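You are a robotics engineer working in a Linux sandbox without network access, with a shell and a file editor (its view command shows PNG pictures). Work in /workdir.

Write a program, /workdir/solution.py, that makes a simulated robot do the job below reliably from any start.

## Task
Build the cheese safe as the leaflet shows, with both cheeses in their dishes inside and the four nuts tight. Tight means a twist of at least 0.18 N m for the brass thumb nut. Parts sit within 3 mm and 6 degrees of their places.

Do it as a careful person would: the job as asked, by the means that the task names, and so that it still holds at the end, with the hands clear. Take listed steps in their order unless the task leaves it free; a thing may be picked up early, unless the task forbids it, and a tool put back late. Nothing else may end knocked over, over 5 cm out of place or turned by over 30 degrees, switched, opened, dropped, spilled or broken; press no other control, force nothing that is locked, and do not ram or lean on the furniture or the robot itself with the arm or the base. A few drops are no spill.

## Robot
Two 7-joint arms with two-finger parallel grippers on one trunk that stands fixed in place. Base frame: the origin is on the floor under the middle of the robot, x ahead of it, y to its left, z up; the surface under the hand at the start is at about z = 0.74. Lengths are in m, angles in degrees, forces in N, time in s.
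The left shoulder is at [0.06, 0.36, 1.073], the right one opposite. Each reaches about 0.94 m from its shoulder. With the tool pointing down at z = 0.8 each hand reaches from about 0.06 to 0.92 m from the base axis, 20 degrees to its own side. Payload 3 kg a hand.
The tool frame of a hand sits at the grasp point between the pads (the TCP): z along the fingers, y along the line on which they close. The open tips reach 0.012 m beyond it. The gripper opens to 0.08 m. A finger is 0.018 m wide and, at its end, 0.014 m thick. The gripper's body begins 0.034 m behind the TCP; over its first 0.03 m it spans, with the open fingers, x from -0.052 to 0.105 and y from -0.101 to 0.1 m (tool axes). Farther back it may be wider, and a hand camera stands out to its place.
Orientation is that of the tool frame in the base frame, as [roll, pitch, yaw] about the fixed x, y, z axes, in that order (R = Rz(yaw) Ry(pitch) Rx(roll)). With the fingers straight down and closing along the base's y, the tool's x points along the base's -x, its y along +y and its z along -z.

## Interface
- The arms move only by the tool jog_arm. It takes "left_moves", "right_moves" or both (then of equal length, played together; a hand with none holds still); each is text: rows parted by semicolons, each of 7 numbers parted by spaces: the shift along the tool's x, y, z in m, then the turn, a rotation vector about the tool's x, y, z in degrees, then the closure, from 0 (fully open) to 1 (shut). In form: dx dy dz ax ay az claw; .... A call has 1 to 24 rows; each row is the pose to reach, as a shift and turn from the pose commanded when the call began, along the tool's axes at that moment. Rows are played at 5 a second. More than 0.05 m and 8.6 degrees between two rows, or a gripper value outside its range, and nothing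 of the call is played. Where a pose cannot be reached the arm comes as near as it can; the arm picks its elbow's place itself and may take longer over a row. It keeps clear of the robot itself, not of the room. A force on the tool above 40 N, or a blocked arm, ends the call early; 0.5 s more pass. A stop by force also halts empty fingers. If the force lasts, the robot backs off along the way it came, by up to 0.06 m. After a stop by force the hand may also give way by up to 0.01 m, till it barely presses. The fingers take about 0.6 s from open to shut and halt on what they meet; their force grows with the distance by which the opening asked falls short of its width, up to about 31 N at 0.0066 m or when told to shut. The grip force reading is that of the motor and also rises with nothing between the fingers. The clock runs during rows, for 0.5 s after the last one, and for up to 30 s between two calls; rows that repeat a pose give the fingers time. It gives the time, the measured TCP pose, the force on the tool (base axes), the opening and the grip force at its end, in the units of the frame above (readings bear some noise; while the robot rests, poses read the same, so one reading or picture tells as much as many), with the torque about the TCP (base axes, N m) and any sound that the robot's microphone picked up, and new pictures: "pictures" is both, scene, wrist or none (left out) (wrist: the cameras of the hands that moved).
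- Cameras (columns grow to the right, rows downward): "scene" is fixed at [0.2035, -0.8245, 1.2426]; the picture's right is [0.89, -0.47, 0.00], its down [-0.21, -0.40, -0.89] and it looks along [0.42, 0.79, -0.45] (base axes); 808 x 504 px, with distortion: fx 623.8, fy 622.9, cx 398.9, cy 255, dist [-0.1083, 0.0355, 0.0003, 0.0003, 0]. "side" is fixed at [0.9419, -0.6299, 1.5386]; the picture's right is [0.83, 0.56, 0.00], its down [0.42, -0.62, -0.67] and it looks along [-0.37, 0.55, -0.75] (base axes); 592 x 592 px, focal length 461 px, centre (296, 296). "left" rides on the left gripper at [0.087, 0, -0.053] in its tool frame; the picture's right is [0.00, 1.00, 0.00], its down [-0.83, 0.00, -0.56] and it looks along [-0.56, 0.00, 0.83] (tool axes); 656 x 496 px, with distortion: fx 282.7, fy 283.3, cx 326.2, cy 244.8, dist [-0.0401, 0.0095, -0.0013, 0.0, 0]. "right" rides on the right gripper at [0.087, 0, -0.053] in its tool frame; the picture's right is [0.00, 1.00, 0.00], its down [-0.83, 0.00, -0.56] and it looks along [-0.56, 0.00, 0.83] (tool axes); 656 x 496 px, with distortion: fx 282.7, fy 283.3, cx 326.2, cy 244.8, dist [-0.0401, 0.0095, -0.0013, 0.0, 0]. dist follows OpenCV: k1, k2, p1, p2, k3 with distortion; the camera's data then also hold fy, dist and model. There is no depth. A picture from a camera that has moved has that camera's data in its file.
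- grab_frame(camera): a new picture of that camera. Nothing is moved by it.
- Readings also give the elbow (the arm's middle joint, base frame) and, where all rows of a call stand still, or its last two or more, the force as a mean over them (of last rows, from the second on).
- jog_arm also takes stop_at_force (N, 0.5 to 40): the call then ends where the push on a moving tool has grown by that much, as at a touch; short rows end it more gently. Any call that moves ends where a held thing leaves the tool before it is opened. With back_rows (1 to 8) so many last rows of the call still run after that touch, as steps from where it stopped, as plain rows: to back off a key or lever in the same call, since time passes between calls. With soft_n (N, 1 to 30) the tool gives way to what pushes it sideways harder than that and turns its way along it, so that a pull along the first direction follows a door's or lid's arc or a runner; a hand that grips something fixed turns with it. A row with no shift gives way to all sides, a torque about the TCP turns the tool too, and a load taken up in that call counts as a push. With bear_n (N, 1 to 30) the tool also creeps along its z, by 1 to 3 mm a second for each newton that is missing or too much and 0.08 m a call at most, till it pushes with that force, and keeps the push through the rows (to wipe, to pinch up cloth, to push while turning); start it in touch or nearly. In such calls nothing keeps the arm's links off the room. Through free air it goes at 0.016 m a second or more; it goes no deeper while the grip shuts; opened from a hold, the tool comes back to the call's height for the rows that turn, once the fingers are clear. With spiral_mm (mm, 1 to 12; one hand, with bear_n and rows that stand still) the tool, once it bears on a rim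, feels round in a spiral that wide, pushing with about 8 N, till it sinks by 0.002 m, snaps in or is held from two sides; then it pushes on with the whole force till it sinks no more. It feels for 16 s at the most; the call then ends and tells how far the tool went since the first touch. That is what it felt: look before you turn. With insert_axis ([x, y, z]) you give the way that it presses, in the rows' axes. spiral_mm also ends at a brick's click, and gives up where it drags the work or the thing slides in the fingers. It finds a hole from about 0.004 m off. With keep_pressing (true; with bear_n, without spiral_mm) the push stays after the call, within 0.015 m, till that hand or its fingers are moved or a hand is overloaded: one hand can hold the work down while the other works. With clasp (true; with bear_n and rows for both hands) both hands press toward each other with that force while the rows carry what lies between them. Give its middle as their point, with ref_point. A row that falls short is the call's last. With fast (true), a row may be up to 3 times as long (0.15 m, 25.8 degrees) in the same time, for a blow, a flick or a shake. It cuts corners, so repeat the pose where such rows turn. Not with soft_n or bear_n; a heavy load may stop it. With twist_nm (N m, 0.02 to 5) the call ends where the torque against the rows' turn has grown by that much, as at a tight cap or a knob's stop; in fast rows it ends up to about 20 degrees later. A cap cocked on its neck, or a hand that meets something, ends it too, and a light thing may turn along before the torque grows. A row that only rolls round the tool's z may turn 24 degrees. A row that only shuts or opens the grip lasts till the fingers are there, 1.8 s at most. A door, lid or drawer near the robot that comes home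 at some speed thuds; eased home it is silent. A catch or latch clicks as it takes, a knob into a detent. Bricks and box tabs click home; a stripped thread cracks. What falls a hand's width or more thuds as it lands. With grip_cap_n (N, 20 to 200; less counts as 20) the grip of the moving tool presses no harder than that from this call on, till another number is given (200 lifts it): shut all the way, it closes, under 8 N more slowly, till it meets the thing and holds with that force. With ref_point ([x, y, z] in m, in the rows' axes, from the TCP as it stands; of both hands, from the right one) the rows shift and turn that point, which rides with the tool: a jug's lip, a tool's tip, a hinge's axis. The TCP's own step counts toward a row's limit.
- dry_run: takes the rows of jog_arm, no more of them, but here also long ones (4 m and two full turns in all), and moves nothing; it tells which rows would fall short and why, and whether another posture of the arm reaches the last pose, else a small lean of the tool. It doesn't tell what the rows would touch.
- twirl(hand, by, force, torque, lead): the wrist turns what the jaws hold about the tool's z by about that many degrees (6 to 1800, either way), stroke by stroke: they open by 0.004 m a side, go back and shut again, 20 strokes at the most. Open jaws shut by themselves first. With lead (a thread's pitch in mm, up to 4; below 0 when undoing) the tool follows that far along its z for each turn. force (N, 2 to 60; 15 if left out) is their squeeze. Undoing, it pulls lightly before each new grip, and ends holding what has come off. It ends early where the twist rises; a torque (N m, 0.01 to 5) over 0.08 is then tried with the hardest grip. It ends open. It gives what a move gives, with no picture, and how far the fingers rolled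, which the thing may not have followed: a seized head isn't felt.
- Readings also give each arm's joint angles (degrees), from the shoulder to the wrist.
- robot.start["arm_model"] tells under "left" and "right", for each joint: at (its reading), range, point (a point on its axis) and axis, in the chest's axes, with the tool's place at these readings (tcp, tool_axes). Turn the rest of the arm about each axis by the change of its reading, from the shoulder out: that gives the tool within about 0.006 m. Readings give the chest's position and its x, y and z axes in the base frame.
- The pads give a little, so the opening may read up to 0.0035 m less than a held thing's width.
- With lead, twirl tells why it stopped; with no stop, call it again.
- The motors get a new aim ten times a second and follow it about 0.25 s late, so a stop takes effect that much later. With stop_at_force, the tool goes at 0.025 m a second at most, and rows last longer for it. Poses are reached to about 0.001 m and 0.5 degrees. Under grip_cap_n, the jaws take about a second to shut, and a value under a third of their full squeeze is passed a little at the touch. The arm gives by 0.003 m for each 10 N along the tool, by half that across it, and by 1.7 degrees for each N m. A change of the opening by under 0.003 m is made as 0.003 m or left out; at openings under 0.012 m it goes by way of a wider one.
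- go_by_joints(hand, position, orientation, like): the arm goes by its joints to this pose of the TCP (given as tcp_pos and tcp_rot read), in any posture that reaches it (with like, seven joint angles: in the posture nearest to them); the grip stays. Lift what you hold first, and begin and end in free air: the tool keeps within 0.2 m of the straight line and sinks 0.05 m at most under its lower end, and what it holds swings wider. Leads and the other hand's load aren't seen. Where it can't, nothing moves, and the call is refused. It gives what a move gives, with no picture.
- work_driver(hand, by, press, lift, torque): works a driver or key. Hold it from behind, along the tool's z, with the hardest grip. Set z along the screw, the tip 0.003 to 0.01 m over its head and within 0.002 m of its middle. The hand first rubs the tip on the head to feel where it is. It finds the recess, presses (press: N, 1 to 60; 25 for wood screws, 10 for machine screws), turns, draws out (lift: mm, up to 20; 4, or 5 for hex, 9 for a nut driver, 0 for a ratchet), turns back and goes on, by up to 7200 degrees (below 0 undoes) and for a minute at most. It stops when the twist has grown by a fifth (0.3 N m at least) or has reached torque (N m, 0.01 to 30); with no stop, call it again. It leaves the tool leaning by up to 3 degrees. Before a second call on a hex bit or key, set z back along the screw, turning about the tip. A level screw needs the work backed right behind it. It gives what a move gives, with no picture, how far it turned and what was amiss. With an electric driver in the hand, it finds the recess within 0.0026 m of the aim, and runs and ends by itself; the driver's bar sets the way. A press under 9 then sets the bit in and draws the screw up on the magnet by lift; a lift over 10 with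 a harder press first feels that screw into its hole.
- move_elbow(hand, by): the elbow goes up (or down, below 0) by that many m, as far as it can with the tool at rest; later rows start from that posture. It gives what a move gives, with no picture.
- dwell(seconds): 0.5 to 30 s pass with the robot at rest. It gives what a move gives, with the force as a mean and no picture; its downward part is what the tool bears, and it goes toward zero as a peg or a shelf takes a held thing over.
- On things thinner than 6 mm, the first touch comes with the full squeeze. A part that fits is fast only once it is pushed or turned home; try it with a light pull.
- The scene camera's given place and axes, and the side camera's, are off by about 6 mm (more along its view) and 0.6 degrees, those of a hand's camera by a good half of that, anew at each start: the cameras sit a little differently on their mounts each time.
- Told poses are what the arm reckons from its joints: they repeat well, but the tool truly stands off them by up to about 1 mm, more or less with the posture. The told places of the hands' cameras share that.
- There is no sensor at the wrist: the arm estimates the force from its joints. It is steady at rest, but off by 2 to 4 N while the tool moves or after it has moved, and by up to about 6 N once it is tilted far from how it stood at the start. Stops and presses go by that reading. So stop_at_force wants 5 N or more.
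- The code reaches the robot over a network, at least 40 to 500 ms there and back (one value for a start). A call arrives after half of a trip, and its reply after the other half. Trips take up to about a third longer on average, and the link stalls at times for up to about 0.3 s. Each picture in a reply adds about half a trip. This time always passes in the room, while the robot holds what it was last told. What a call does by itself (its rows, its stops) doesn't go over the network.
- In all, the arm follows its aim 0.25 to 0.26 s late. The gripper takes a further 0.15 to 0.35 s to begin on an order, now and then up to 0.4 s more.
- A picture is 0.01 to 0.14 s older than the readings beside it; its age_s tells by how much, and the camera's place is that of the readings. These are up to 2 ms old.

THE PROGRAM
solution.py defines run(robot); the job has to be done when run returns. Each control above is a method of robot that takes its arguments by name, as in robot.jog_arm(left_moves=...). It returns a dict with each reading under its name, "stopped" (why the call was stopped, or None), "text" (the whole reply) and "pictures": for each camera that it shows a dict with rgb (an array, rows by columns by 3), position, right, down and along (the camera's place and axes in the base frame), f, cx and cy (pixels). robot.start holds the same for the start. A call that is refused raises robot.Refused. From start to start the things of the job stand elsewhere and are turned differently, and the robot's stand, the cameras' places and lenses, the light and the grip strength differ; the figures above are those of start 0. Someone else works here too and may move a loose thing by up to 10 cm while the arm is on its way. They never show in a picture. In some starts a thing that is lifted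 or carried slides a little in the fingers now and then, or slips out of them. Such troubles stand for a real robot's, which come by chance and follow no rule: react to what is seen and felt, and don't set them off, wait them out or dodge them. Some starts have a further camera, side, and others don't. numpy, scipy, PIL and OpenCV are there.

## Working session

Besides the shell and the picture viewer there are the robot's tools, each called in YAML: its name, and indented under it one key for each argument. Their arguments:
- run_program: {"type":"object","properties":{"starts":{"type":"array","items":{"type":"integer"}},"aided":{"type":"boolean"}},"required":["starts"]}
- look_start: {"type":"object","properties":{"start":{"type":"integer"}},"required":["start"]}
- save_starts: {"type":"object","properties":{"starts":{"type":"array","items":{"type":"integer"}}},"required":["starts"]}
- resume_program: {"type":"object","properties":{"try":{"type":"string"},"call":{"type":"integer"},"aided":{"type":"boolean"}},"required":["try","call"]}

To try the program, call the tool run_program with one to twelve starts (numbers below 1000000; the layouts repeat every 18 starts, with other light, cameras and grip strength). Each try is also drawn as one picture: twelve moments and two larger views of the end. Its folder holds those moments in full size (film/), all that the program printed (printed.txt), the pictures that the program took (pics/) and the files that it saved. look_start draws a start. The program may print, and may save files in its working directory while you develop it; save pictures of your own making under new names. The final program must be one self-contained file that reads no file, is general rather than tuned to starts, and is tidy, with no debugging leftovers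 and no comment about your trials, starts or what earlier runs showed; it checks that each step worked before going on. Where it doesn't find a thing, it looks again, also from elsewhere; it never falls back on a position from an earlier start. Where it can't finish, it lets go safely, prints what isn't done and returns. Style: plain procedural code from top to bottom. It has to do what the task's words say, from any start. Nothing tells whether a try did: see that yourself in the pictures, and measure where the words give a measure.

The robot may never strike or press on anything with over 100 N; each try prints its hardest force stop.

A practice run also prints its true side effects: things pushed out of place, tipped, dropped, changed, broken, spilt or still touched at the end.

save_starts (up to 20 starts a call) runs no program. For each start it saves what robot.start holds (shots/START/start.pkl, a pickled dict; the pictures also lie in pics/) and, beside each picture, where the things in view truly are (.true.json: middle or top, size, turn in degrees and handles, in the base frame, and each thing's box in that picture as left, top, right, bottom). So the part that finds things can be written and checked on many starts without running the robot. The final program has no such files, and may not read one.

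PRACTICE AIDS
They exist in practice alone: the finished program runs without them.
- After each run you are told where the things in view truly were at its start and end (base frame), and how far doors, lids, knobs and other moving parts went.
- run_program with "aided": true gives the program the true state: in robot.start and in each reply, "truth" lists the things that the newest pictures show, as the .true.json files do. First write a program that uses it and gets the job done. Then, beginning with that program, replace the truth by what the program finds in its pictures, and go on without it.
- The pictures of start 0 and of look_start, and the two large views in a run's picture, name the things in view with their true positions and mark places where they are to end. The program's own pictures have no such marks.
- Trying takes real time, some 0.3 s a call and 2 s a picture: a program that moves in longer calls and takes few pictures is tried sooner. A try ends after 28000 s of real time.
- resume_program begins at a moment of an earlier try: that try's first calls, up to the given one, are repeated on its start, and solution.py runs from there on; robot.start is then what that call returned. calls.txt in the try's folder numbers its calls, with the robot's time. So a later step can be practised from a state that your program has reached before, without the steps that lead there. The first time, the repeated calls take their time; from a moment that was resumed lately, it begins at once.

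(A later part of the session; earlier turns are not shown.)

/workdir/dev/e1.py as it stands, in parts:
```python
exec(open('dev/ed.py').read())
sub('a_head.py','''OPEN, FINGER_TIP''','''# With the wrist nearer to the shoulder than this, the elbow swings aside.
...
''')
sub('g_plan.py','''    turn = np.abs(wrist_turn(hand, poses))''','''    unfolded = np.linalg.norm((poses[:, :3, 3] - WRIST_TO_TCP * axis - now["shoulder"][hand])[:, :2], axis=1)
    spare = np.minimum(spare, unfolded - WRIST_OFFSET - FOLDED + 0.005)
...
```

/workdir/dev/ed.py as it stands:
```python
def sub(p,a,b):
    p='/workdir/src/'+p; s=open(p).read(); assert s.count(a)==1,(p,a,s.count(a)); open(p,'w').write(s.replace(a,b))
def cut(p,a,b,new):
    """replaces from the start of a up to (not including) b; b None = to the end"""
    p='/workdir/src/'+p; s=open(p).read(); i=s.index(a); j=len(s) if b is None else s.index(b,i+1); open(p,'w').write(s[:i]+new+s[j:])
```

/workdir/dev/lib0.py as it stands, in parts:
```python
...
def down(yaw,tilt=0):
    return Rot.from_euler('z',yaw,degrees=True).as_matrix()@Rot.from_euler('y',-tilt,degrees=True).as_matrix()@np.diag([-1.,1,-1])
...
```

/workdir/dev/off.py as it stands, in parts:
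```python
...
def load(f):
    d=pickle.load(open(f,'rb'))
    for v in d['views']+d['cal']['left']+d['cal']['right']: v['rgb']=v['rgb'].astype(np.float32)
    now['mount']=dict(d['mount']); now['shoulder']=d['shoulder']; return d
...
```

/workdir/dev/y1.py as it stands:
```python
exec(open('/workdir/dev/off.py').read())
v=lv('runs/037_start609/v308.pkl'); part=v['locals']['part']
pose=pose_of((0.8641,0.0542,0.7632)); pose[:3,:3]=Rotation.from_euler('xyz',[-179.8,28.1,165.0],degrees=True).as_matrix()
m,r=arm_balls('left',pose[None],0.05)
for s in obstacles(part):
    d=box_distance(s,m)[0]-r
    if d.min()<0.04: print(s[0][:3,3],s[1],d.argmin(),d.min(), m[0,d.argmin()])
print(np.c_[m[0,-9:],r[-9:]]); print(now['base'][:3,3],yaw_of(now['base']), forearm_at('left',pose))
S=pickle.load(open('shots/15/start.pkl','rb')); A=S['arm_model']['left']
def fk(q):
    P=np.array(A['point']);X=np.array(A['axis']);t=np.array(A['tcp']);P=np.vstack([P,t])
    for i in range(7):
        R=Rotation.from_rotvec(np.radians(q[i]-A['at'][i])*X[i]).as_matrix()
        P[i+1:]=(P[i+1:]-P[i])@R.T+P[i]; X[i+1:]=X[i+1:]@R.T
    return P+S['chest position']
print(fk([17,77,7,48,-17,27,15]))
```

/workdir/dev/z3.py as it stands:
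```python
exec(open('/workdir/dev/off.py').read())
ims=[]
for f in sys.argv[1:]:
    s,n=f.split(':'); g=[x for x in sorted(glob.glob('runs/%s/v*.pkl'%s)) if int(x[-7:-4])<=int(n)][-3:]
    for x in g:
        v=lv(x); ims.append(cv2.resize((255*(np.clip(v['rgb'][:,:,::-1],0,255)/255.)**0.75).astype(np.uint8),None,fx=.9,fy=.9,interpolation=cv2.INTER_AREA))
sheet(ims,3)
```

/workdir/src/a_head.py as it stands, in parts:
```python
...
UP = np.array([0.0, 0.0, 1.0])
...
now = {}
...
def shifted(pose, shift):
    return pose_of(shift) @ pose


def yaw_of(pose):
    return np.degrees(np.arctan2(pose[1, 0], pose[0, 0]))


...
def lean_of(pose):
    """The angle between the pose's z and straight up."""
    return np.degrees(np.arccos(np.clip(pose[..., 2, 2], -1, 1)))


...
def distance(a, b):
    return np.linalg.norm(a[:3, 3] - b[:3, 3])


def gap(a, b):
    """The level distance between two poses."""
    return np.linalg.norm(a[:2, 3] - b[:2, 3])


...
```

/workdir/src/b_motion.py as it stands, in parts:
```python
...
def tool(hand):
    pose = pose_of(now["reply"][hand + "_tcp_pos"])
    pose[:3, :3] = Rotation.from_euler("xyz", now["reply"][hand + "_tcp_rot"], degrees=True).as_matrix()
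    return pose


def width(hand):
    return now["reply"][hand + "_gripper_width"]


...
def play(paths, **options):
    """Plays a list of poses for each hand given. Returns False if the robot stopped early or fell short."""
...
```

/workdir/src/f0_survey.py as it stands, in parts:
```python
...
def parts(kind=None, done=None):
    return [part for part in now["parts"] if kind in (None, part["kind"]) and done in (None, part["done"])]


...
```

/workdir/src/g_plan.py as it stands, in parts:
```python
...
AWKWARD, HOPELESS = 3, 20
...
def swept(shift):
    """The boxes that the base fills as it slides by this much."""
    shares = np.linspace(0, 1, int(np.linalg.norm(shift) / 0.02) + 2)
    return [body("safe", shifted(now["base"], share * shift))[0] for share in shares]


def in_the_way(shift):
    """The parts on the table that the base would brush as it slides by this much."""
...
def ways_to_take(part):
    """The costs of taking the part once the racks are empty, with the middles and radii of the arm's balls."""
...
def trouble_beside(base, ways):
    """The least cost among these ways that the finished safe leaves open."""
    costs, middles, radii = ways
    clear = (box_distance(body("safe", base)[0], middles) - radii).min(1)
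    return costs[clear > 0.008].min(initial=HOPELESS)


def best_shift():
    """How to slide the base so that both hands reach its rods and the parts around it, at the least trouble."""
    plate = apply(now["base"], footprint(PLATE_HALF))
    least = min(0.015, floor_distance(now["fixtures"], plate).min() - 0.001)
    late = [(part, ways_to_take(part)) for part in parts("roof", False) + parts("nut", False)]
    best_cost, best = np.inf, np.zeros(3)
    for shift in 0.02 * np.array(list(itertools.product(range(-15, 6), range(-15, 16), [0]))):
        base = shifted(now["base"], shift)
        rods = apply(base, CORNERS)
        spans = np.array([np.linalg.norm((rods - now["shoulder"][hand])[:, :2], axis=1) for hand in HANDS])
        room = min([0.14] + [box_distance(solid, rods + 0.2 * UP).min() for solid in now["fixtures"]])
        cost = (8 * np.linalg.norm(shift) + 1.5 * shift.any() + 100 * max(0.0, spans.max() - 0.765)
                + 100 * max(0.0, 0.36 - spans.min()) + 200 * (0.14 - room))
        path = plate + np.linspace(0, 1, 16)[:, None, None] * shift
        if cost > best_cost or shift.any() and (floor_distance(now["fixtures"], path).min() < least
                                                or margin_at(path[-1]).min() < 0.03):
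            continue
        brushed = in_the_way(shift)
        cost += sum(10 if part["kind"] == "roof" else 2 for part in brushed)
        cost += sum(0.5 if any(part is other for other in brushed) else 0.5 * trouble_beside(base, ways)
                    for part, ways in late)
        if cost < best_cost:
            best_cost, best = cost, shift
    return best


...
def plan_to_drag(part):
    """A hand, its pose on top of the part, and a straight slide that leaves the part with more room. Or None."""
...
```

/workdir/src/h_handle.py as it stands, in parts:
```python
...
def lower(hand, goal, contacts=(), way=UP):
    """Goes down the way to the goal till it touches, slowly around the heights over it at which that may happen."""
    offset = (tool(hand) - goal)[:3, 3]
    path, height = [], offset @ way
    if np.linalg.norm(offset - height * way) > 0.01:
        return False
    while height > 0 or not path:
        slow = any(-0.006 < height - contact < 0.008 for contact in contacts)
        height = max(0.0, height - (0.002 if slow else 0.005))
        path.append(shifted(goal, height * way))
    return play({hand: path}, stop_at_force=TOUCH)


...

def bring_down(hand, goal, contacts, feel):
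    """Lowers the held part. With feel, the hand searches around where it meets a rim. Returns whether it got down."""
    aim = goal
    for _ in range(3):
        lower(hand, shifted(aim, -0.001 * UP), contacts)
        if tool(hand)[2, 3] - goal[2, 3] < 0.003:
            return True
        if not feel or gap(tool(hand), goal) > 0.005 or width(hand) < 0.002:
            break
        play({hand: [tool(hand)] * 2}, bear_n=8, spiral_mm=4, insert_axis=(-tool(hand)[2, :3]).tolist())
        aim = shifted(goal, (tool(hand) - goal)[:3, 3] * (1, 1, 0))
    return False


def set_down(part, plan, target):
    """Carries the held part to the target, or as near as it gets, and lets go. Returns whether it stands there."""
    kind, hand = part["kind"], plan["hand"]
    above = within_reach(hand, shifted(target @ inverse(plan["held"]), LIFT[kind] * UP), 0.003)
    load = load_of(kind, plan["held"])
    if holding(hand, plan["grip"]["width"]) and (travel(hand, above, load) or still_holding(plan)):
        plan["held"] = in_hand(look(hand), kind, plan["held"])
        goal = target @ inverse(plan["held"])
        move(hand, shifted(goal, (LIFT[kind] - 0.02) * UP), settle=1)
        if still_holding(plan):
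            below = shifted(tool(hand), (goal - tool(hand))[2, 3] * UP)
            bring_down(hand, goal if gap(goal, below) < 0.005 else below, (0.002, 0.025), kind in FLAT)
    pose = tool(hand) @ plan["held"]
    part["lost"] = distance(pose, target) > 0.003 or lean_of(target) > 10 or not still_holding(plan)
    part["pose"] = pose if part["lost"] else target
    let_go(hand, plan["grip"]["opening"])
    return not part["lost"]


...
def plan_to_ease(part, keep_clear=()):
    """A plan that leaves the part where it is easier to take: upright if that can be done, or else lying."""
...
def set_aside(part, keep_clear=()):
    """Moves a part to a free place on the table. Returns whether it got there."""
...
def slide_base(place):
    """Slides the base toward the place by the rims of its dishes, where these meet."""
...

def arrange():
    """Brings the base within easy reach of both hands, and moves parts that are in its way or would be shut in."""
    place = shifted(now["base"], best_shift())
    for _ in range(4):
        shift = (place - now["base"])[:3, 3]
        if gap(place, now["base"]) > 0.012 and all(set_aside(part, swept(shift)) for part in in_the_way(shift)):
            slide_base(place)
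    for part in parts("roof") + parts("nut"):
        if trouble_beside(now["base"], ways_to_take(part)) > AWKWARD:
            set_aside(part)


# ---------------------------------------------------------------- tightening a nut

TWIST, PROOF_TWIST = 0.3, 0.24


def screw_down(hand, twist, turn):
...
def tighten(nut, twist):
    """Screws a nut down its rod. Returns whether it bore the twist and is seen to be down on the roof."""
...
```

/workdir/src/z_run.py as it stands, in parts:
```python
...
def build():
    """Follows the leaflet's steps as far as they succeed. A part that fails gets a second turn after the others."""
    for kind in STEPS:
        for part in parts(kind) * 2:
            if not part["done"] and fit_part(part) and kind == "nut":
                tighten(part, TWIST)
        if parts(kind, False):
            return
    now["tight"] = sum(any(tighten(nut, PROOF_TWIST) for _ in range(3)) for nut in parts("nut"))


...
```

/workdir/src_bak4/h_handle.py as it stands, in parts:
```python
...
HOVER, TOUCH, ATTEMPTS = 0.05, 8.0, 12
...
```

View /workdir/dev/v.png

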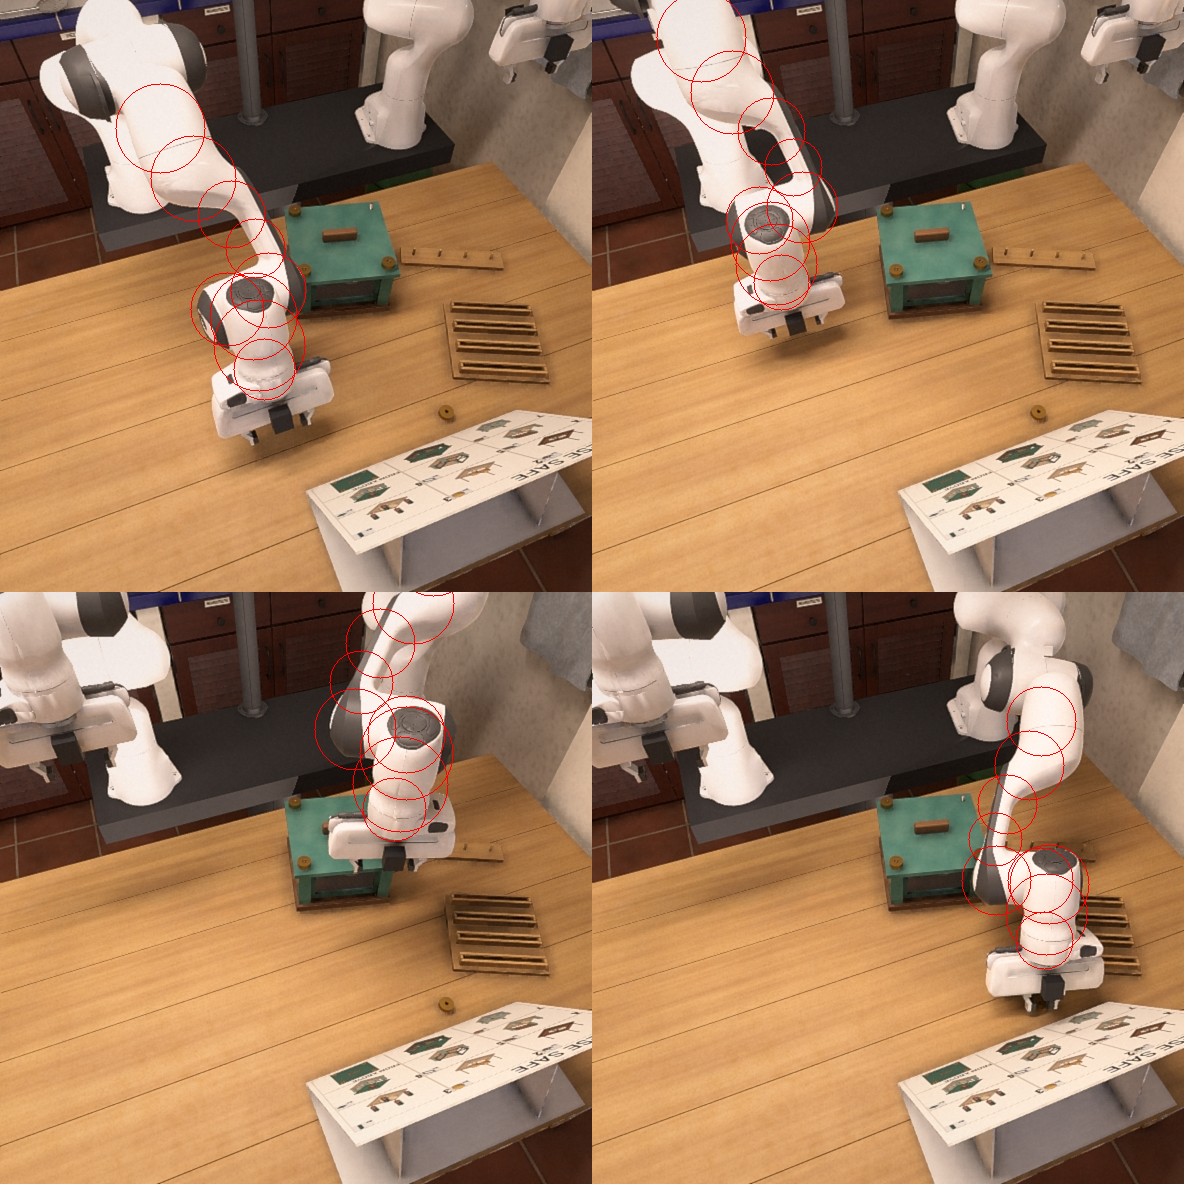

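```bash
cd /workdir && export OMP_NUM_THREADS=1 && cat dev/x4.py && python3 dev/y1.py | head -8 && time python3 dev/x4.py 2>&1 | cut -c1-260
```

```text
exec(open('/workdir/dev/fake.py').read())
for s in map(int,sys.argv[1:]) if sys.argv[1:] else range(18):
    fake(s); now["tried"]=[]; out=[]; t0=time.time()
    shift=best_shift(); out.append('shift %.2f %.2f -> %.2f %.2f'%(*shift[:2],*(now['base'][:2,3]+shift[:2])))
    def relay(p,keep,why):
        pl=plan_for(p,resting_poses(p,0,keep),grips(p["kind"])); out.append('[%s %s %s]'%(why,p['kind'],'--' if pl is None else '%.0f %.2f'%(pl['cost'],gap(p['pose'],pl['target']))))
        if pl: p['pose']=pl['target']
    for p in in_the_way(shift): relay(p,swept(shift),'way')
    now['base']=shifted(now['base'],shift)
    for p in parts('roof')+parts('nut'):
        t=trouble_beside(now["base"],ways_to_take(p)); out.append("t%.1f"%t)
        if t>AWKWARD: relay(p,(),"later")
    for kind in ('cheese','post','board','panel','roof','nut'):
        for p in parts(kind):
            pl=plan_for(p,free_seats(kind),upright_grips(kind))
            if pl is None: out.append(kind+':--'); continue
            g=pl['grip']; lean=lean_of(pl['pick']@pl['held'])
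            out.append('%s:%s%s%s%s/%.0f'%(kind[:2],pl['hand'][0],g['tilt'] or '','o' if abs(g['pose'][0,3])>.01 else '','L%.0f'%lean if lean>1 else '',pl['cost'])); p['pose']=pl['target']; p['done']=True
    print(s,' '.join(out),round(time.time()-t0,1))
[ 0.9876 -0.0294  0.8649] [0.21 0.01 0.15] 0 0.031569303035477406 [0.8733 0.0848 0.7613]
[ 1.0089 -0.0302  0.7425] [0.21   0.105  0.0025] 0 0.029196509394324242 [0.8733 0.0848 0.7613]
[0.7567 0.2242 0.755 ] [0.092 0.097 0.015] 34 0.013673139776430386 [0.7561 0.0834 0.7794]
[0.5931 0.0486 0.8132] [0.003  0.003  0.0735] 40 0.009474099809878955 [0.669  0.0453 0.8987]
[ 0.4935 -0.0109  0.8667] [0.103 0.103 0.005] 40 -0.0036504392063983968 [0.669  0.0453 0.8987]
[0.5928 0.0492 0.8117] [0.012 0.012 0.05 ] 40 0.009082657590634396 [0.669  0.0453 0.8987]
[0.5132 0.0688 0.8142] [0.074  0.003  0.0465] 40 0.027981603028052804 [0.669  0.0453 0.8987]
[ 0.5732 -0.0305  0.8142] [0.074  0.003  0.0465] 40 0.020442131596647317 [0.669  0.0453 0.8987]
0 shift -0.12 0.00 -> 0.53 0.02 t0.3 t2.4 t1.7 t3.5 [later nut 6 0.39] t4.3 [later nut 8 0.44] ch:r/1 ch:r/2 po:l/2 po:l/3 po:l/2 po:l/3 bo:l21oL3/8 pa:l/1 pa:l/2 pa:l/1 ro:r/0 nu:r/4 nu:r/2 nu:r/3 nu:l/2 3.5
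1 shift -0.10 -0.04 -> 0.59 0.02 [way nut 4 0.52] t0.8 t3.3 [later nut 6 0.23] t1.7 t1.7 t1.7 ch:l/1 ch:l12/3 po:r/3 po:r/2 po:r/2 po:r/3 bo:r/2 pa:r/1 pa:r/2 pa:r/1 ro:l/1 nu:r/3 nu:r/2 nu:l/2 nu:l/2 6.0
2 shift 0.00 0.00 -> 0.61 0.04 t0.3 t2.4 t1.7 t1.7 t1.7 ch:r-12/3 ch:r/3 po:l-12/4 po:l/3 po:l/3 po:l/2 bo:l/1 pa:l/1 pa:l/2 pa:l/1 ro:r/1 nu:l/3 nu:r/2 nu:r/3 nu:r/3 2.4
3 shift -0.22 -0.04 -> 0.47 -0.11 [way cheese 1 0.13] t0.3 t2.4 t1.7 t1.7 t5.2 [later nut 9 0.18] ch:r/1 ch:r-12/3 po:l/3 po:l/3 po:r/4 po:l/3 bo:lL3/3 pa:l/2 pa:l/2 pa:l/1 ro:r/0 nu:r/3 nu:r/2 nu:r/2 nu:r/2 6.2
4 shift -0.12 -0.08 -> 0.62 -0.01 [way nut 4 0.24] t2.7 t3.2 [later nut 5 0.09] t2.2 t3.6 [later nut 6 0.10] t1.7 ch:r/2 ch:r/2 po:l/2 po:l/3 po:l/3 po:l/2 bo:l/2 pa:l/1 pa:l/2 pa:l/1 ro:r21/5 nu:l/3 nu:l/3 nu:r/2 nu:r/2 10.3
5 shift -0.14 -0.02 -> 0.55 0.02 [way nut 4 0.18] t0.4 t2.9 t2.2 t2.4 t2.4 ch:l/1 ch:r/2 po:l/3 po:l/3 po:l/3 po:l/3 bo:l/2 pa:l/1 pa:l/1 pa:l/1 ro:r/1 nu:r-21/5 nu:r/3 nu:l12/4 nu:r/3 5.5
6 shift -0.22 -0.12 -> 0.50 0.11 [way cheese 1 0.20] [way nut 5 0.17] t0.3 t1.7 t1.7 t1.7 t1.7 ch:r/3 ch:r/2 po:l/2 po:l/2 po:l/2 po:l/2 bo:l/2 pa:l/2 pa:l/2 pa:l/1 ro:r/1 nu:r/2 nu:r/2 nu:l/2 nu:l/3 7.9
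7 shift -0.06 0.00 -> 0.50 0.10 t0.3 t2.8 t2.4 t2.4 t2.6 ch:l/2 ch:r/2 po:l/3 po:l/3 po:l/3 po:l/2 bo:l/1 pa:l/2 pa:l/1 pa:l/1 ro:r/1 nu:r-12/4 nu:r/4 nu:r/4 nu:l12/4 2.7
8 shift 0.00 0.00 -> 0.41 0.04 t0.3 t2.9 t2.4 t1.7 t1.7 ch:r/3 ch:l/2 po:l/3 po:l/3 po:l/3 po:l/3 bo:l/1 pa:l/1 pa:l/2 pa:l/1 ro:r/0 nu:l/4 nu:l/2 nu:r/2 nu:r/2 2.7
9 shift -0.08 -0.04 -> 0.56 0.07 [way cheese 2 0.10] t0.3 t3.1 [later nut 5 0.14] t2.6 t3.1 [later nut 5 0.07] t2.0 ch:r/2 ch:r/2 po:l/3 po:l/3 po:l/3 po:l/3 bo:l/1 pa:l/1 pa:l/2 pa:l/1 ro:r/1 nu:l/3 nu:r-12/4 nu:l/2 nu:l/2 10.1
10 shift -0.12 0.04 -> 0.56 0.02 [way cheese 2 0.14] t0.3 t1.7 t1.7 t2.7 t4.0 [later nut 8 0.44] ch:l/2 ch:r/3 po:l/2 po:l/3 po:l/3 po:l/2 bo:l-21L6/10 pa:l/1 pa:l/2 pa:l/1 ro:r/0 nu:r/2 nu:r/2 nu:r12/5 nu:r/4 6.9
11 shift 0.00 0.00 -> 0.49 0.02 t0.3 t2.4 t1.7 t2.5 t1.7 ch:r/2 ch:l-12/3 po:l/3 po:l/3 po:l/3 po:l/2 bo:l/1 pa:l/1 pa:l/2 pa:l/1 ro:r/0 nu:l/3 nu:r/2 nu:l/3 nu:r/2 2.8
12 shift -0.08 0.00 -> 0.51 0.10 t0.3 t2.4 t2.1 t1.7 t2.5 ch:l/1 ch:r/3 po:l/2 po:l/3 po:l/2 po:l/2 bo:l/1 pa:l/1 pa:l/2 pa:l/1 ro:r/1 nu:l/3 nu:l/3 nu:l/3 nu:l12/4 2.8
13 shift -0.10 0.00 -> 0.51 -0.04 [way cheese 2 0.10] t0.3 t2.9 t2.4 t2.5 t1.7 ch:l/2 ch:r-12/3 po:l/3 po:l/3 po:l/3 po:l/3 bo:l/2 pa:l/2 pa:l/2 pa:l/1 ro:r/0 nu:r/3 nu:r/4 nu:l12/4 nu:r/2 6.2
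14 shift -0.10 0.02 -> 0.58 -0.02 [way nut 4 0.21] t0.3 t2.4 t2.4 t2.4 t1.7 ch:l/2 ch:l/2 po:l/3 po:l/3 po:l/3 po:l/2 bo:l/2 pa:l/2 pa:l/2 pa:l/1 ro:r/1 nu:r/4 nu:r/3 nu:r/3 nu:l/2 5.6
15 shift -0.04 0.00 -> 0.46 -0.01 t0.3 t1.7 t1.7 t1.7 t4.0 [later nut 9 0.42] ch:r/2 ch:l/2 po:l/2 po:l/3 po:l/2 po:l/3 bo:l/1 pa:l/2 pa:l/2 pa:l/1 ro:r/0 nu:r/2 nu:r/2 nu:r/2 nu:l/2 2.9
16 shift 0.00 0.00 -> 0.44 -0.09 t0.3 t2.5 t4.0 [later nut 4 0.10] t1.7 t2.4 ch:r/3 ch:r-12/3 po:r/3 po:l/3 po:l/3 po:l/4 bo:l/2 pa:l/2 pa:l/2 pa:l/1 ro:r/0 nu:r/3 nu:r/2 nu:r/2 nu:r12/4 5.8
17 shift -0.10 0.04 -> 0.57 -0.04 [way cheese 2 0.14] t0.3 t2.5 t2.4 t2.1 t3.2 [later nut --] ch:l/2 ch:r/2 po:l/2 po:l/3 po:l/3 po:l/3 bo:l/2 pa:l/2 pa:l/2 pa:l/1 ro:r/0 nu:r/4 nu:r/4 nu:r/3 nu:l12/5 6.4
real	1m37.498s
user	1m32.375s
sys	0m4.744s
```

```bash
cd /workdir && head -60 runs/037_start618/log.txt | cut -c1-170; grep -n "ease\|set_aside" runs/037_start612/events.txt | cut -c1-170
```

```text
[17]    fit calibrate/base_outline share 0.89 d [1.4 6.1 0. ] rot [0.  0.  0.5] at [723.4 225.1 740. ]
[27]    fit calibrate/base_outline share 0.84 d [-0.2 -0.2  0. ] rot [ 0.   0.  -0.1] at [723.6 224.9 740. ]
[27] CHECKPOINT arrange t=46
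[27] CHECKPOINT set_aside cheese t=46
[27] EVENT ease cheese lean 0 -> 0 cost 1.5
[27]   plan cheese left 270 0 (0, 0) 1.5 tool tilt 0 -> 0 target [ 540. -150.  778.] lean 0
[31]    fit standing/<lambda> share 0.87 d [0.  0.2 0. ] rot [0. 0. 0.] at [575.9  67.2 778. ]
[36] set_down cheese
[38]    fit <genexpr>/<lambda> share 0.87 d [-0.7 -0.   1.2] rot [-0.  -0.2  0. ] at [ 542.1 -151.4  812.9]
[38]    fit <genexpr>/<lambda> share 0.87 d [ 1.2 -0.  -0.7] rot [-0.  -0.2  0. ] at [ 542.1 -151.5  812.8]
[44]   set_down True [-0.1 -0.3 29.4]
[44] CHECKPOINT set_aside nut t=110
[44] EVENT ease nut lean 0 -> 0 cost 6.0
[44]   plan nut left 270 0 (0, 0) 6.0 tool tilt 0 -> 0 target [ 440. -150.  756.] lean 0
[47]    fit standing/<lambda> share 0.82 d [ 0.4 -0.2  0. ] rot [0. 0. 0.] at [780.3  88.8 756. ]
[52] EVENT SLIP nut 2.4s [array([780.4,  88.7, 790.3])]
[52] stopped in row 1 (left hand): the held thing left the tool; the commanded pose is now the measured one
[55] EVENT grasp failed nut
[55] EVENT find_again nut [780.3  88.8 756. ]
[55] CHECKPOINT find_again t=130
[62]    fit find_safe/safe_outline share 0.74 d [-0.3  1.  -0.4] rot [0.  0.  0.1] at [723.6 225.6 739.6]
[62]   best_fit 0.87
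[62] EVENT   -> True [775.7  86.7 746.6] lean 1 []
[62] EVENT ease nut lean 1 -> 0 cost 5.8
[62]   plan nut left 285 -12 (0, 2) 5.8 tool tilt 11 -> 12 target [460. 390. 756.] lean 0
[64] STRAIGHTEN left [   2.   54.   42.   45.  -32.   89. -151.] [  19.   48.    2.   46.   -1.   86. -160.]
[67]    fit standing/<lambda> share 0.77 d [-0.6  0.1  0. ] rot [0. 0. 0.] at [776.2  86.  754.6]
[72] set_down nut
[73] EVENT SLIP nut 3.9s [array([762.8,  92. , 980.7])]
[73] stopped in row 5 (left hand): the held thing left the tool; the commanded pose is now the measured one
[73] jog_arm ['heard: thud']
[76]   set_down False [ 303.7 -300.9  253.4]
[76] EVENT find_again nut [762.9  91.8 979.7]
[76] CHECKPOINT find_again t=176
[83]    fit find_safe/safe_outline share 0.76 d [ 1.9  0.9 -0.2] rot [0. 0. 0.] at [723.6 225.5 739.8]
[83]   best_fit 0.81
[83]   best_fit 0.68
[83] EVENT   -> True [810.6 113.2 749. ] lean 16 []
[83] EVENT ease nut lean 16 None
[83] EVENT set_aside nut FAILED
[83] CHECKPOINT set_aside nut t=191
[83] EVENT ease nut lean 16 None
[83] EVENT set_aside nut FAILED
[83] CHECKPOINT set_aside nut t=191
[83] EVENT ease nut lean 16 None
[83] EVENT set_aside nut FAILED
[83] CHECKPOINT set_aside nut t=191
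[83] EVENT ease nut lean 16 None
[83] EVENT set_aside nut FAILED
[83] CHECKPOINT set_aside nut t=191
[83] EVENT ease nut lean 16 None
[83] EVENT set_aside nut FAILED
[83] CHECKPOINT fit_part cheese t=191
[83]   plan cheese left 270 0 (0, 0) 1.4 tool tilt 0 -> 0 target [724.  192.5 801.8] lean 0
[85]    fit standing/<lambda> share 0.82 d [-0.3  0.7  0. ] rot [0. 0. 0.] at [ 540.7 -149.3  778. ]
[92]    fit <genexpr>/<lambda> share 0.81 d [-0.9  0.1 -0.7] rot [0. 0. 0.] at [734.5 221.5 939.5]
[92]    fit <genexpr>/<lambda> share 0.80 d [0.1 0.1 0.3] rot [ 0. -0.  0.] at [734.5 221.5 939.5]
[92]    fit find_safe/safe_outline share 0.87 d [-0.6  0.  -0.5] rot [0.  0.  0.1] at [723.6 224.9 739.5]
[94]   insert cheese True [0.4 0.4 0.2] [ 0.2 -0.3  2.9]
[98]    fit find_safe/safe_outline share 0.74 d [-1.1  0.2 -0.3] rot [ 0.   0.  -0.1] at [723.4 224.8 739.7]
1:[37] ease nut lean 0 -> 0 cost 6.0
2:[52] ease nut lean 0 -> 0 cost 7.8
5:[62] ease nut lean 8 None
6:[62] set_aside nut FAILED
```

```bash
cd /workdir && export OMP_NUM_THREADS=1 && python3 dev/z3.py 037_start618:83 037_start612:62; sed -n 1,40p runs/037_start612/log.txt | cut -c1-150 | grep -v "fit "; grep -n "ease\|plan nut\|FAILED" runs/037_start618/log.txt | tail -8 | cut -c1-150; cat src/fa_lost.py
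```

```text
[26] CHECKPOINT arrange t=51
[26] slide [-140.  -20.    0.]
[37] CHECKPOINT set_aside nut t=107
[37] EVENT ease nut lean 0 -> 0 cost 6.0
[37]   plan nut right 30 21 (0, 3) 6.0 tool tilt 21 -> 21 target [ 740. -430.  756.] lean 0
[44] set_down nut
[52]   set_down True [-3.5 -3.6 28.6]
[52] CHECKPOINT set_aside nut t=140
[52] EVENT ease nut lean 0 -> 0 cost 7.8
[52]   plan nut left 180 -28 (0, 6) 7.8 tool tilt 28 -> 28 target [700.  90. 756.] lean 0
[56] EVENT find_again nut [847.1  20.1 756. ]
[56] CHECKPOINT find_again t=153
[57] jog_arm ['left hand out of reach, approached as far as the arm can: row 10 (row 10: the arm is stretched; short by 0.003 m and 5.0 degrees)']
[59] jog_arm ['left hand out of reach, approached as far as the arm can: row 3 (row 3: the arm is stretched; short by 0.001 m and 4.0 degrees)']
[62] EVENT   -> True [825.6 117.3 745. ] lean 8 []
[62] EVENT ease nut lean 8 None
[62] EVENT set_aside nut FAILED
[62] CHECKPOINT fit_part cheese t=163
[62]   plan cheese right 75 0 (0, 0) 1.0 tool tilt 0 -> 0 target [511.9 -34.1 801.5] lean 0
[64] STRAIGHTEN left [   4.   55.   45.   45.  -35.   90. -150.] [  21.   48.    3.   46.   -2.   86. -160.]
[77] jog_arm stop: stopped in row 8 (right hand): the force on the tool changed by as muc {}
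[77]   insert cheese True [0.8 1.  0.2] [ 0.  -0.1 -0.5]
[81] CHECKPOINT fit_part cheese t=210
[81]   plan cheese right 60 0 (0, 0) 1.9 tool tilt 0 -> 0 target [506.9  31.7 801.6] lean 0
[83] STRAIGHTEN right [ -4.   3.  44. 116.  -2.  62.  38.] [ 35.   2.   5. 116.   0.  62.  36.]
63:[98] EVENT ease cheese lean 0 -> 0 cost 2.8
177:[300] EVENT ease nut lean 16 None
179:[300] EVENT fit_part nut FAILED
181:[300]   plan nut left 315 0 (0, 0) 3.5 tool tilt 0 -> 0 target [804.6 308.5 894. ] lean 0
201:[329]   plan nut right 45 0 (0, 0) 2.7 tool tilt 0 -> 0 target [641.8 142.  894.4] lean 0
220:[354]   plan nut left 285 12 (0, 1) 4.7 tool tilt 12 -> 12 target [805.8 143.9 894.3] lean 0
239:[380] EVENT ease nut lean 16 None
241:[380] EVENT fit_part nut FAILED
# ---------------------------------------------------------------- finding a part that lies anyhow

def wire(kind, count=6):
    """Points on a part's edges, from its middle: place, direction, and the normals of the two faces that meet there."""
    (x, y), half, edges = HALVES[kind], HEIGHTS[kind] / 2 * UP, []
    if kind in ROUND:
        corners, spacing = ring(np.zeros(3), x, ANY, 12)[:, :3], 0.7 * x
    else:
        corners, spacing = np.array([(x, y, 0), (-x, y, 0), (-x, -y, 0), (x, -y, 0)]), max(2 * x, HEIGHTS[kind]) / count
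    outs = np.cross(unit(np.roll(corners, -1, 0) - corners), UP)
    for start, end, out, before in zip(corners, np.roll(corners, -1, 0), outs, np.roll(outs, 1, 0)):
        edges += [(start + half, end + half, out, UP), (start - half, end - half, out, -UP),
                  (start - half, start + half, out, before)]
    return np.vstack([edge(*line, round(np.linalg.norm(line[1] - line[0]) / spacing)) for line in edges])


def kinship(kind, colours):
    """1 where the colour may be that of the part."""
    if kind in ("post", "panel", "roof"):
        return greenness(colours)
    blue = colours[..., 2] / (colours[..., 1] + 1)
    glint = (kind == "nut") & (colours[..., 1] > 235)
    return np.maximum(glint, np.clip(({"nut": 0.58, "cheese": 0.65, "board": 0.74}[kind] - blue) / 0.08, 0, 1))


def clues(view, kind, solids, blur):
    """Maps of the view: its edges, by their direction, the part's colour and the depth of what is known to be there."""
    eye, (rows, columns) = eye_of(view), view["rgb"].shape[:2]
    lens = np.vstack([np.c_[np.diag(view["focal"]), view["centre"]], UP])
    pixels = np.mgrid[0.5:columns:2, 0.5:rows:2].T
    rays = cv2.undistortPoints(pixels.reshape(-1, 1, 2), lens, np.array(view["dist"])).reshape(pixels.shape)
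    ends = apply(eye, np.dstack([rays, np.ones(rays.shape[:2])]))
    depth = first_hit(eye[:3, 3], ends, view["solids"] + solids, 0.002)
    colour = kinship(kind, view["rgb"])
    cosine, sine, power = edge_directions(view["rgb"])
    weight = ndimage.maximum_filter(colour, 5) * (power / ndimage.maximum_filter(power, 3)) ** 3
    maps = [ndimage.gaussian_filter(weight * values, blur) * 2 * blur for values in (cosine, sine)]
    maps += [ndimage.gaussian_filter(colour, blur / 2), depth.repeat(2, 0).repeat(2, 1)]
    return dict(view, rgb=np.dstack(maps).astype(np.float32))


def relief(solids):
    """The heights of the boxes over the workspace."""
    grid = grid_over(WORKSPACE)
    return TABLE + 100 * np.maximum(0, 1 - first_hit(np.array([0.6, 0, TABLE + 100]), grid, solids, -0.002))


def heights_over(ground, kind, poses):
    """How high the points of the part's wire are over the ground, with its middle at each of the poses."""
    points = apply_each(poses, wire(kind)[:, :3])
    return points[..., 2] - look_up(ground, points)


def footing(ground, kind, poses):
    """How well the part, with its middle at each of the poses, rests on the ground."""
    heights = heights_over(ground, kind, poses)
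    return -(0.5 * np.clip(-heights / 0.02, 0, 1).mean(1) + np.clip(heights.min(1) - 0.01, 0, 0.05)
             + 0.1 * (margin_at(poses[:, :3, 3]) == 0))


def evidence(maps, kind, poses):
    """How well the part, with its middle at each of the poses, agrees with the maps."""
    rim, total = wire(kind).astype(np.float32), np.zeros(len(poses))
    inner = rim[::3, :3] * (0.9 if kind == "panel" else 0.7)
    for view in maps:
        local = (inverse(eye_of(view)) @ poses).astype(np.float32)
        turn = local[:, :3, :3].transpose(0, 2, 1)
        places = np.vstack([rim[:, :3], inner]) @ turn + local[:, None, :3, 3]
        pixels, inside = project(view, np.eye(4), places)
        cosine, sine, colour, depth = sample(view, pixels).transpose(2, 0, 1)
        shown = inside & (places[..., 2] < depth)
        total += 0.15 * ((colour - 1) * shown)[:, len(rim):].mean(1)
        places, cosine, sine, shown = (values[:, :len(rim)] for values in (places, cosine, sine, shown))
        along, one, other = (rim[:, at:at + 3] @ turn for at in (3, 6, 9))
        u, v = (along[..., :2] * places[..., 2:] - places[..., :2] * along[..., 2:]).transpose(2, 0, 1)
        agreement = np.tanh(np.maximum(0, cosine * (u * u - v * v) - sine * 2 * u * v) / (u * u + v * v + 1e-9))
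        contour = (one * places).sum(-1) * (other * places).sum(-1) < 0
        total += ((agreement - 0.3) * (contour & shown)).mean(1)
    return total


def guesses(kind, last, ground, count, dice):
    """Poses in which a part may have come to rest: as it was or on any face, level or leaning, on whatever is there."""
    faces = Rotation.create_group("O").as_matrix()[dice.integers(24, size=count)]
    as_it_was = dice.random(count) < 0.4
    faces[as_it_was] = last[:3, :3]
    yaws = dice.normal(size=count) * np.where(as_it_was, 0.3, 9)
    leans = dice.normal(size=(count, 3)) * dice.choice([0, 0, 0.1, 0.4], (count, 1))
    poses = np.tile(np.eye(4), (count, 1, 1))
    poses[:, :3, :3] = (Rotation.from_rotvec(leans) * Rotation.from_euler("z", yaws)).as_matrix() @ faces
    poses[:, :2, 3] = last[:2, 3] + dice.normal(size=(count, 2)) * dice.choice([0.012, 0.05, 0.1, 0.18], (count, 1))
    rests = np.quantile(heights_over(ground, kind, poses), [0, 0.1], axis=1)[dice.integers(2, size=count), range(count)]
    poses[:, 2, 3] = dice.normal(size=count) * dice.choice([0, 0.015], count) - rests
    return poses


def best_distinct(poses, scores, count):
    """The best poses, no two of them at about the same place."""
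    order = np.argsort(-scores)
    first = np.unique(np.round(poses[order, :3, 3] / 0.008), axis=0, return_index=True)[1]
    return poses[order[np.sort(first)[:count]]]


def hunt(kind, views, last, solids):
    """Likely poses of a part that was lost near its last pose: many guesses, the best of them bettered by trial."""
    dice, size, ground = np.random.default_rng(len(views)), size_of(kind), relief(solids)
    batches = [guesses(kind, last @ middle_of(kind), ground, 5000, dice) for _ in range(40)]

    def rate(batch):
        return evidence(maps, kind, batch) + footing(ground, kind, batch)

    for blur, count in ((4, 2000), (2.2, 300), (1.2, 40)):
        maps = [clues(view, kind, solids, blur) for view in views]
        poses = best_distinct(np.vstack(batches), np.hstack([rate(batch) for batch in batches]), count)
        scores = rate(poses)
        for _ in range(80):
            steps = dice.normal(size=(len(poses), 6)) * (dice.random((len(poses), 6)) < 0.4) * 0.0012 * blur
            trials = poses.copy()
            trials[:, :3, :3] = poses[:, :3, :3] @ Rotation.from_rotvec(1.5 * steps[:, 3:] / size).as_matrix()
            trials[:, :3, 3] += (poses[:, :3, :3] @ steps[:, :3, None])[..., 0]
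            tried = rate(trials)
            poses[tried > scores], scores = trials[tried > scores], np.maximum(tried, scores)
        batches = [poses]
    return best_distinct(poses, scores, 12) @ inverse(middle_of(kind))


def top_up(kind, pose, last):
    """Of a part's two ends, takes for the top the one that lies higher, or further from where it fell."""
    return max((pose, pose @ flip_of(kind)), key=lambda end: end[2, 3] + 0.5 * gap(end, last))


def levelled(kind, pose):
    """A round part at the same place: standing, and on its side in all directions; a nut also upside down."""
    full = 360 if kind == "nut" else 180
    turns = [turned(y=slant) for slant in range(0, full, 180)]
    turns += [turned(z=yaw) @ turned(y=90) for yaw in range(0, full, 45)]
    return [pose_of((pose @ middle_of(kind))[:3, 3]) @ turn @ inverse(middle_of(kind)) for turn in turns]


def best_fit(kind, views, poses, solids):
    """The best of the free fits that start from these poses, and its merit. What hardly shows counts for less."""
    shape, doubt, best = OUTLINES[kind], (0.004, 0.004, 0.004, 6, 6, 6 * (kind not in ROUND)), (None, 0.0)
    maps = [clues(view, kind, solids, 1.2) for view in views]
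    if kind in ROUND:
        poses = poses + [level for pose in poses for level in levelled(kind, pose)]
    for pose in poses:
        pose = handle_along_x(views, pose) if kind == "roof" else pose
        pose, share = fit(views, shape, pose, doubt, (6, 3, 2, 1.5), solids)
        middle = pose @ middle_of(kind)
        shown = sum(len(seen_outline(view, eye_of(view), shape, pose, solids)[0]) for view in views)
        merit = share * min(1.0, shown / (1.3 * len(shape(np.ones(3)))))
        merit += min(0.15, evidence(maps, kind, middle[None])[0])
        if merit > best[1] and all(box_distance(solid, middle[:3, 3]) > -ROD_RADIUS for solid in solids):
            best = pose, merit
    return best


def empty_homes(part):
    """Where parts of its shape stood at the start, and no other one stands now."""
    alike = [other for other in parts() if HALVES[other["kind"]] == HALVES[part["kind"]]]
    return [other["home"] for other in alike
            if all(gap(other["home"], third["pose"]) > 0.02 for third in alike if third is not part)]


def locate(part, views):
    """The best fit of a lost part, and its merit. It may well have fallen into a seat, or back to where it was."""
    kind, last, solids = part["kind"], part["pose"], obstacles(part)
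    places = [standing(kind, views, pose, solids, 0.012)[0] for pose in [last] + empty_homes(part) + free_seats(kind)
              if gap(pose, last) < 0.15]
    places += search(kind, views, 3, solids=solids) if kind in TOPS else []
    fits = [best_fit(kind, views, places, solids)]
    if fits[0][1] < 0.87:
        places = [top_up(kind, pose, last) for pose in hunt(kind, views, last, solids)]
        fits.append(best_fit(kind, views, places, solids))
    return max(fits, key=lambda result: result[1])


def look_over(hand, centre):
    """Three views of a place, from all around it."""
    views, now["opening"][hand] = [], OPEN
    for turn in (0, 115, -115):
        pose = tool_pose((*centre[:2], TRAVEL_HEIGHT), bearing(hand, centre) + (turn - 45) * SIDE[hand])
        travel(hand, within_reach(hand, off_the_walls(pose @ pose_of((0.03, 0, 0))), 0.02))
        views.append(look(hand))
    return views


def find_again(part):
    """Looks for a lost part from around its last place, then from the lookouts, and at last from around where it is."""
    lookouts = [(0, 1), (2, 3, 4)]
    for _ in range(3):
        centre = part["pose"] @ middle_of(part["kind"])
        views = look_over(nearest_hand(centre), centre[:3, 3])
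        if gap(centre, now["base"]) < 0.15:
            find_safe(views[-1])
        pose, merit = locate(part, views)
        while merit < 0.68 and lookouts:
            views += [view for index in lookouts.pop(0) for view in look_around(index)]
            pose, merit = locate(part, views)
        if merit < 0.58:
            return False
        part["pose"], part["lost"] = grooves_along_xy(views[:3], pose) if part["kind"] == "post" else pose, False
        if gap(pose, centre) < 0.13:
            break
    return True
```

View /workdir/dev/v.png

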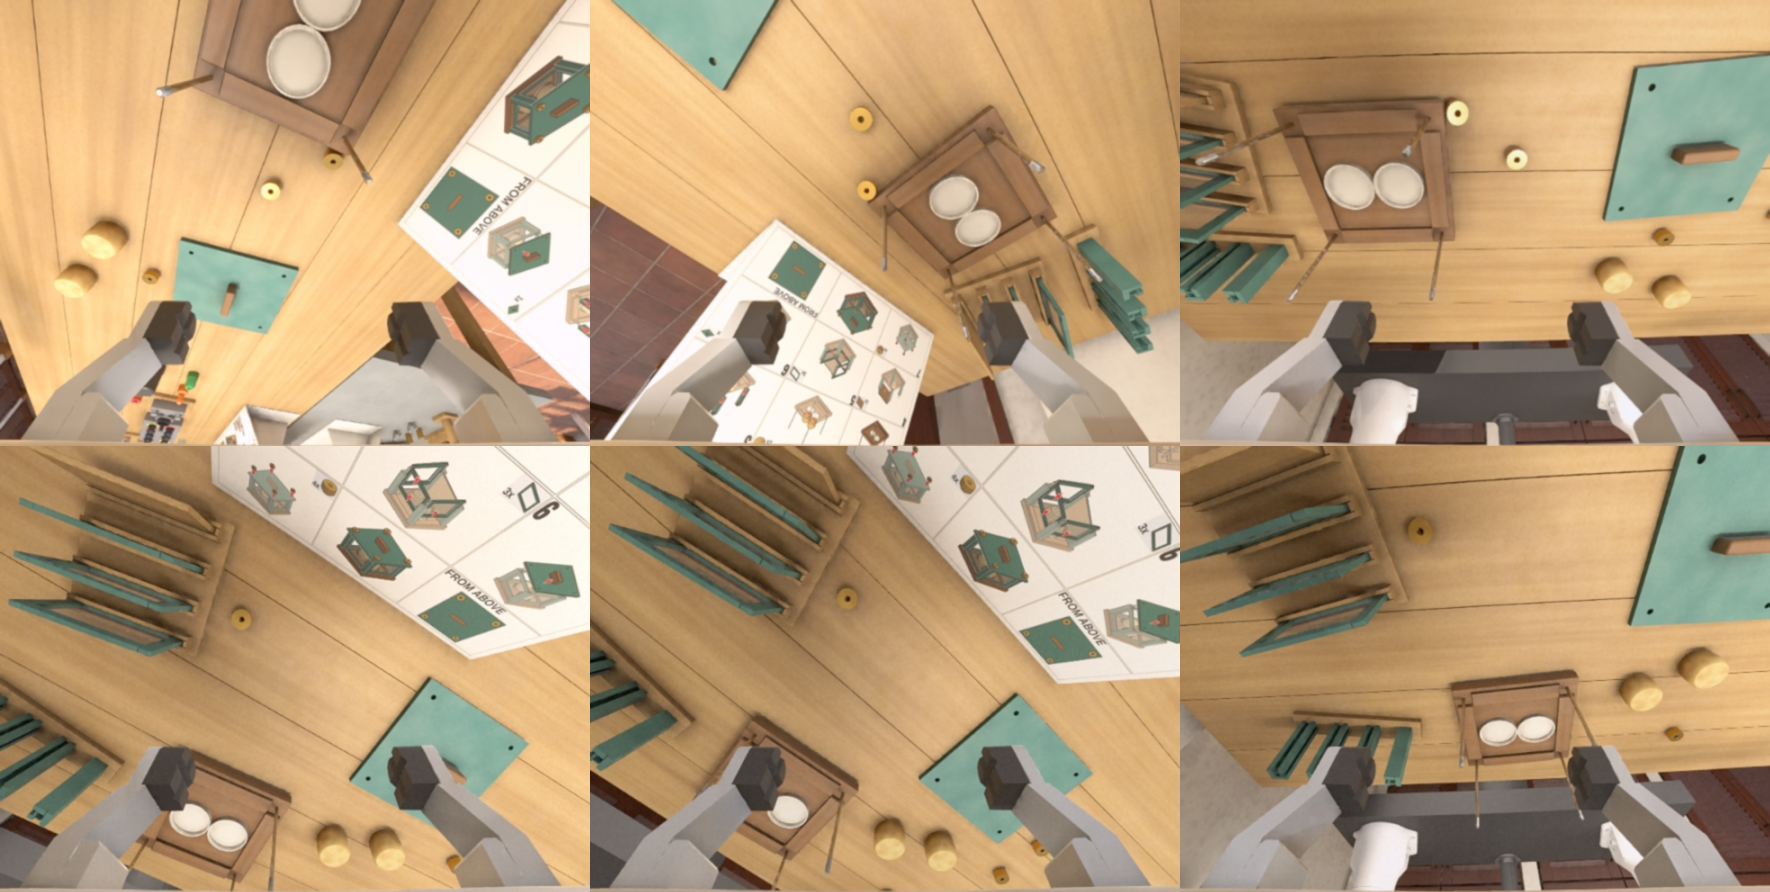

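```bash
cd /workdir && export OMP_NUM_THREADS=1 && grep -n '"lost"' src/f0_survey.py src/e_search.py dev/fake.py | cut -c1-200; cat > /tmp/e.py <<'EOF'
exec(open('dev/ed.py').read())
sub('h_handle.py','''    return play({hand: path}, stop_at_force=TOUCH)
''','''    return play({hand: path}, stop_at_force=TOUCH) and distance(tool(hand), goal) < 0.004
''')
cut('h_handle.py','def bring_down','def set_down','''def bring_down(hand, goal, contacts, feel):
    """Lowers the held part. With feel, the hand searches around at each rim it meets. Returns whether it got down."""
    aim, felt = goal, np.inf
    for _ in range(3):
        lower(hand, shifted(aim, -0.001 * UP), contacts)
        if tool(hand)[2, 3] - goal[2, 3] < 0.003:
            return True
        if not feel or tool(hand)[2, 3] > felt - 0.002 or gap(tool(hand), goal) > 0.005 or width(hand) < 0.002:
            break
        play({hand: [tool(hand)] * 2}, bear_n=8, spiral_mm=4, insert_axis=(-tool(hand)[2, :3]).tolist())
        aim, felt = shifted(goal, (tool(hand) - goal)[:3, 3] * (1, 1, 0)), tool(hand)[2, 3]
    return False


''')
cut('h_handle.py','def arrange','# ------','''def arrange():
    """Brings the base within easy reach of both hands, and moves parts that are in its way or would be shut in."""
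    stuck = []
    for _ in range(6):
        shift = best_shift(stuck)
        if not shift.any():
            break
        blocking = next(([part] for part in in_the_way(shift) if not set_aside(part, swept(shift))), [])
        if not blocking:
            slide_base(shifted(now["base"], shift))
        stuck = stuck + blocking if blocking else []
    for part in parts("roof") + parts("nut"):
        if trouble_beside(now["base"], ways_to_take(part)) > AWKWARD:
            set_aside(part)


''')
sub('g_plan.py','''def best_shift():
    """How to slide the base so that both hands reach its rods and the parts around it, at the least trouble."""''','''def best_shift(stuck):
    """How to slide the base, clear of the stuck parts, so that both hands reach its rods and the parts around it."""''')
sub('g_plan.py','''for part in parts("roof", False) + parts("nut", False)]
    best_cost''','''for part in parts("roof") + parts("nut") + stuck]
    best_cost''')
sub('g_plan.py','''        brushed = in_the_way(shift)
        cost += sum(10 if part["kind"] == "roof" else 2 for part in brushed)
        cost += sum(0.5 if any(part is other for other in brushed) else 0.5 * trouble_beside(base, ways)
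                    for part, ways in late)
        if cost < best_cost:
''','''        brushed = in_the_way(shift)
        cost += sum(10 if part["kind"] == "roof" else 2 for part in brushed)
        cost += sum(0.5 if among(part, brushed) else 0.5 * trouble_beside(base, ways) for part, ways in late)
        if cost < best_cost and not any(among(part, brushed) for part in stuck):
''')
sub('g_plan.py','''def best_shift(''','''def among(part, group):
    return any(part is other for other in group)


def best_shift(''')
sub('z_run.py','''        if parts(kind, False):
            return
    now["tight"] = sum(any(tighten(nut, PROOF_TWIST) for _ in range(3)) for nut in parts("nut"))''','''        if parts(kind, False):
            break
    now["tight"] = sum(any(tighten(nut, PROOF_TWIST) for _ in range(3)) for nut in parts("nut", True))''')
EOF
python3 /tmp/e.py; sed -i 's/best_shift()/best_shift([])/' dev/x4.py; grep -n "best_shift" dev/*.py | cut -c1-160; cat > dev/y4.py <<'EOF'
exec(open('/workdir/dev/off.py').read())
now.update(pickle.load(open('runs/037_start618/cp083.pkl','rb')))
nut=[p for p in parts('nut') if lean_of(p['pose'])>5][0]; now['tried']=[]
print(now['base'][:3,3], yaw_of(now['base']), nut['pose'][:3,3], 'drag', plan_to_drag(nut) is not None)
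stuck=[]
for _ in range(6):
    t=time.time(); s=best_shift(stuck); print('shift',s,round(time.time()-t,1))
    if not s.any(): break
    blocking=[]
    for p in in_the_way(s):
        pl=plan_to_ease(p,swept(s)); print('  way',p['kind'],p['pose'][:3,3],pl and pl['cost'])
        if pl: p['pose']=pl['target']
        else: blocking=[p]; break
    if not blocking: now['base']=shifted(now['base'],s)
    stuck=stuck+blocking if blocking else []
print(now['base'][:3,3], trouble_beside(now['base'],ways_to_take(nut)), plan_to_ease(nut) is not None)
EOF
python3 dev/y4.py
```

```text
src/f0_survey.py:9:    return {"kind": kind, "pose": pose, "home": pose, "done": False, "lost": False}
dev/x4.py:4:    shift=best_shift([]); out.append('shift %.2f %.2f -> %.2f %.2f'%(*shift[:2],*(now['base'][:2,3]+shift[:2])))
dev/x5.py:8:    now['base']=shifted(now['base'],best_shift()); part=parts(kind)[rng.integers(len(parts(kind)))]
dev/x8.py:3:    fake(s); shift=best_shift(); now['base']=shifted(now['base'],shift)
[0.7236 0.2255 0.7398] 90.67140705283363 [0.8107 0.1109 0.7567] drag True
shift [-0.2  -0.14  0.  ] 1.4
  way nut [0.8107 0.1109 0.7567] None
shift [-0.22  0.    0.  ] 2.2
shift [-0.02 -0.1   0.  ] 1.7
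shift [0. 0. 0.] 1.7
[0.4836 0.1255 0.7398] 1.5560143960263515 True
```

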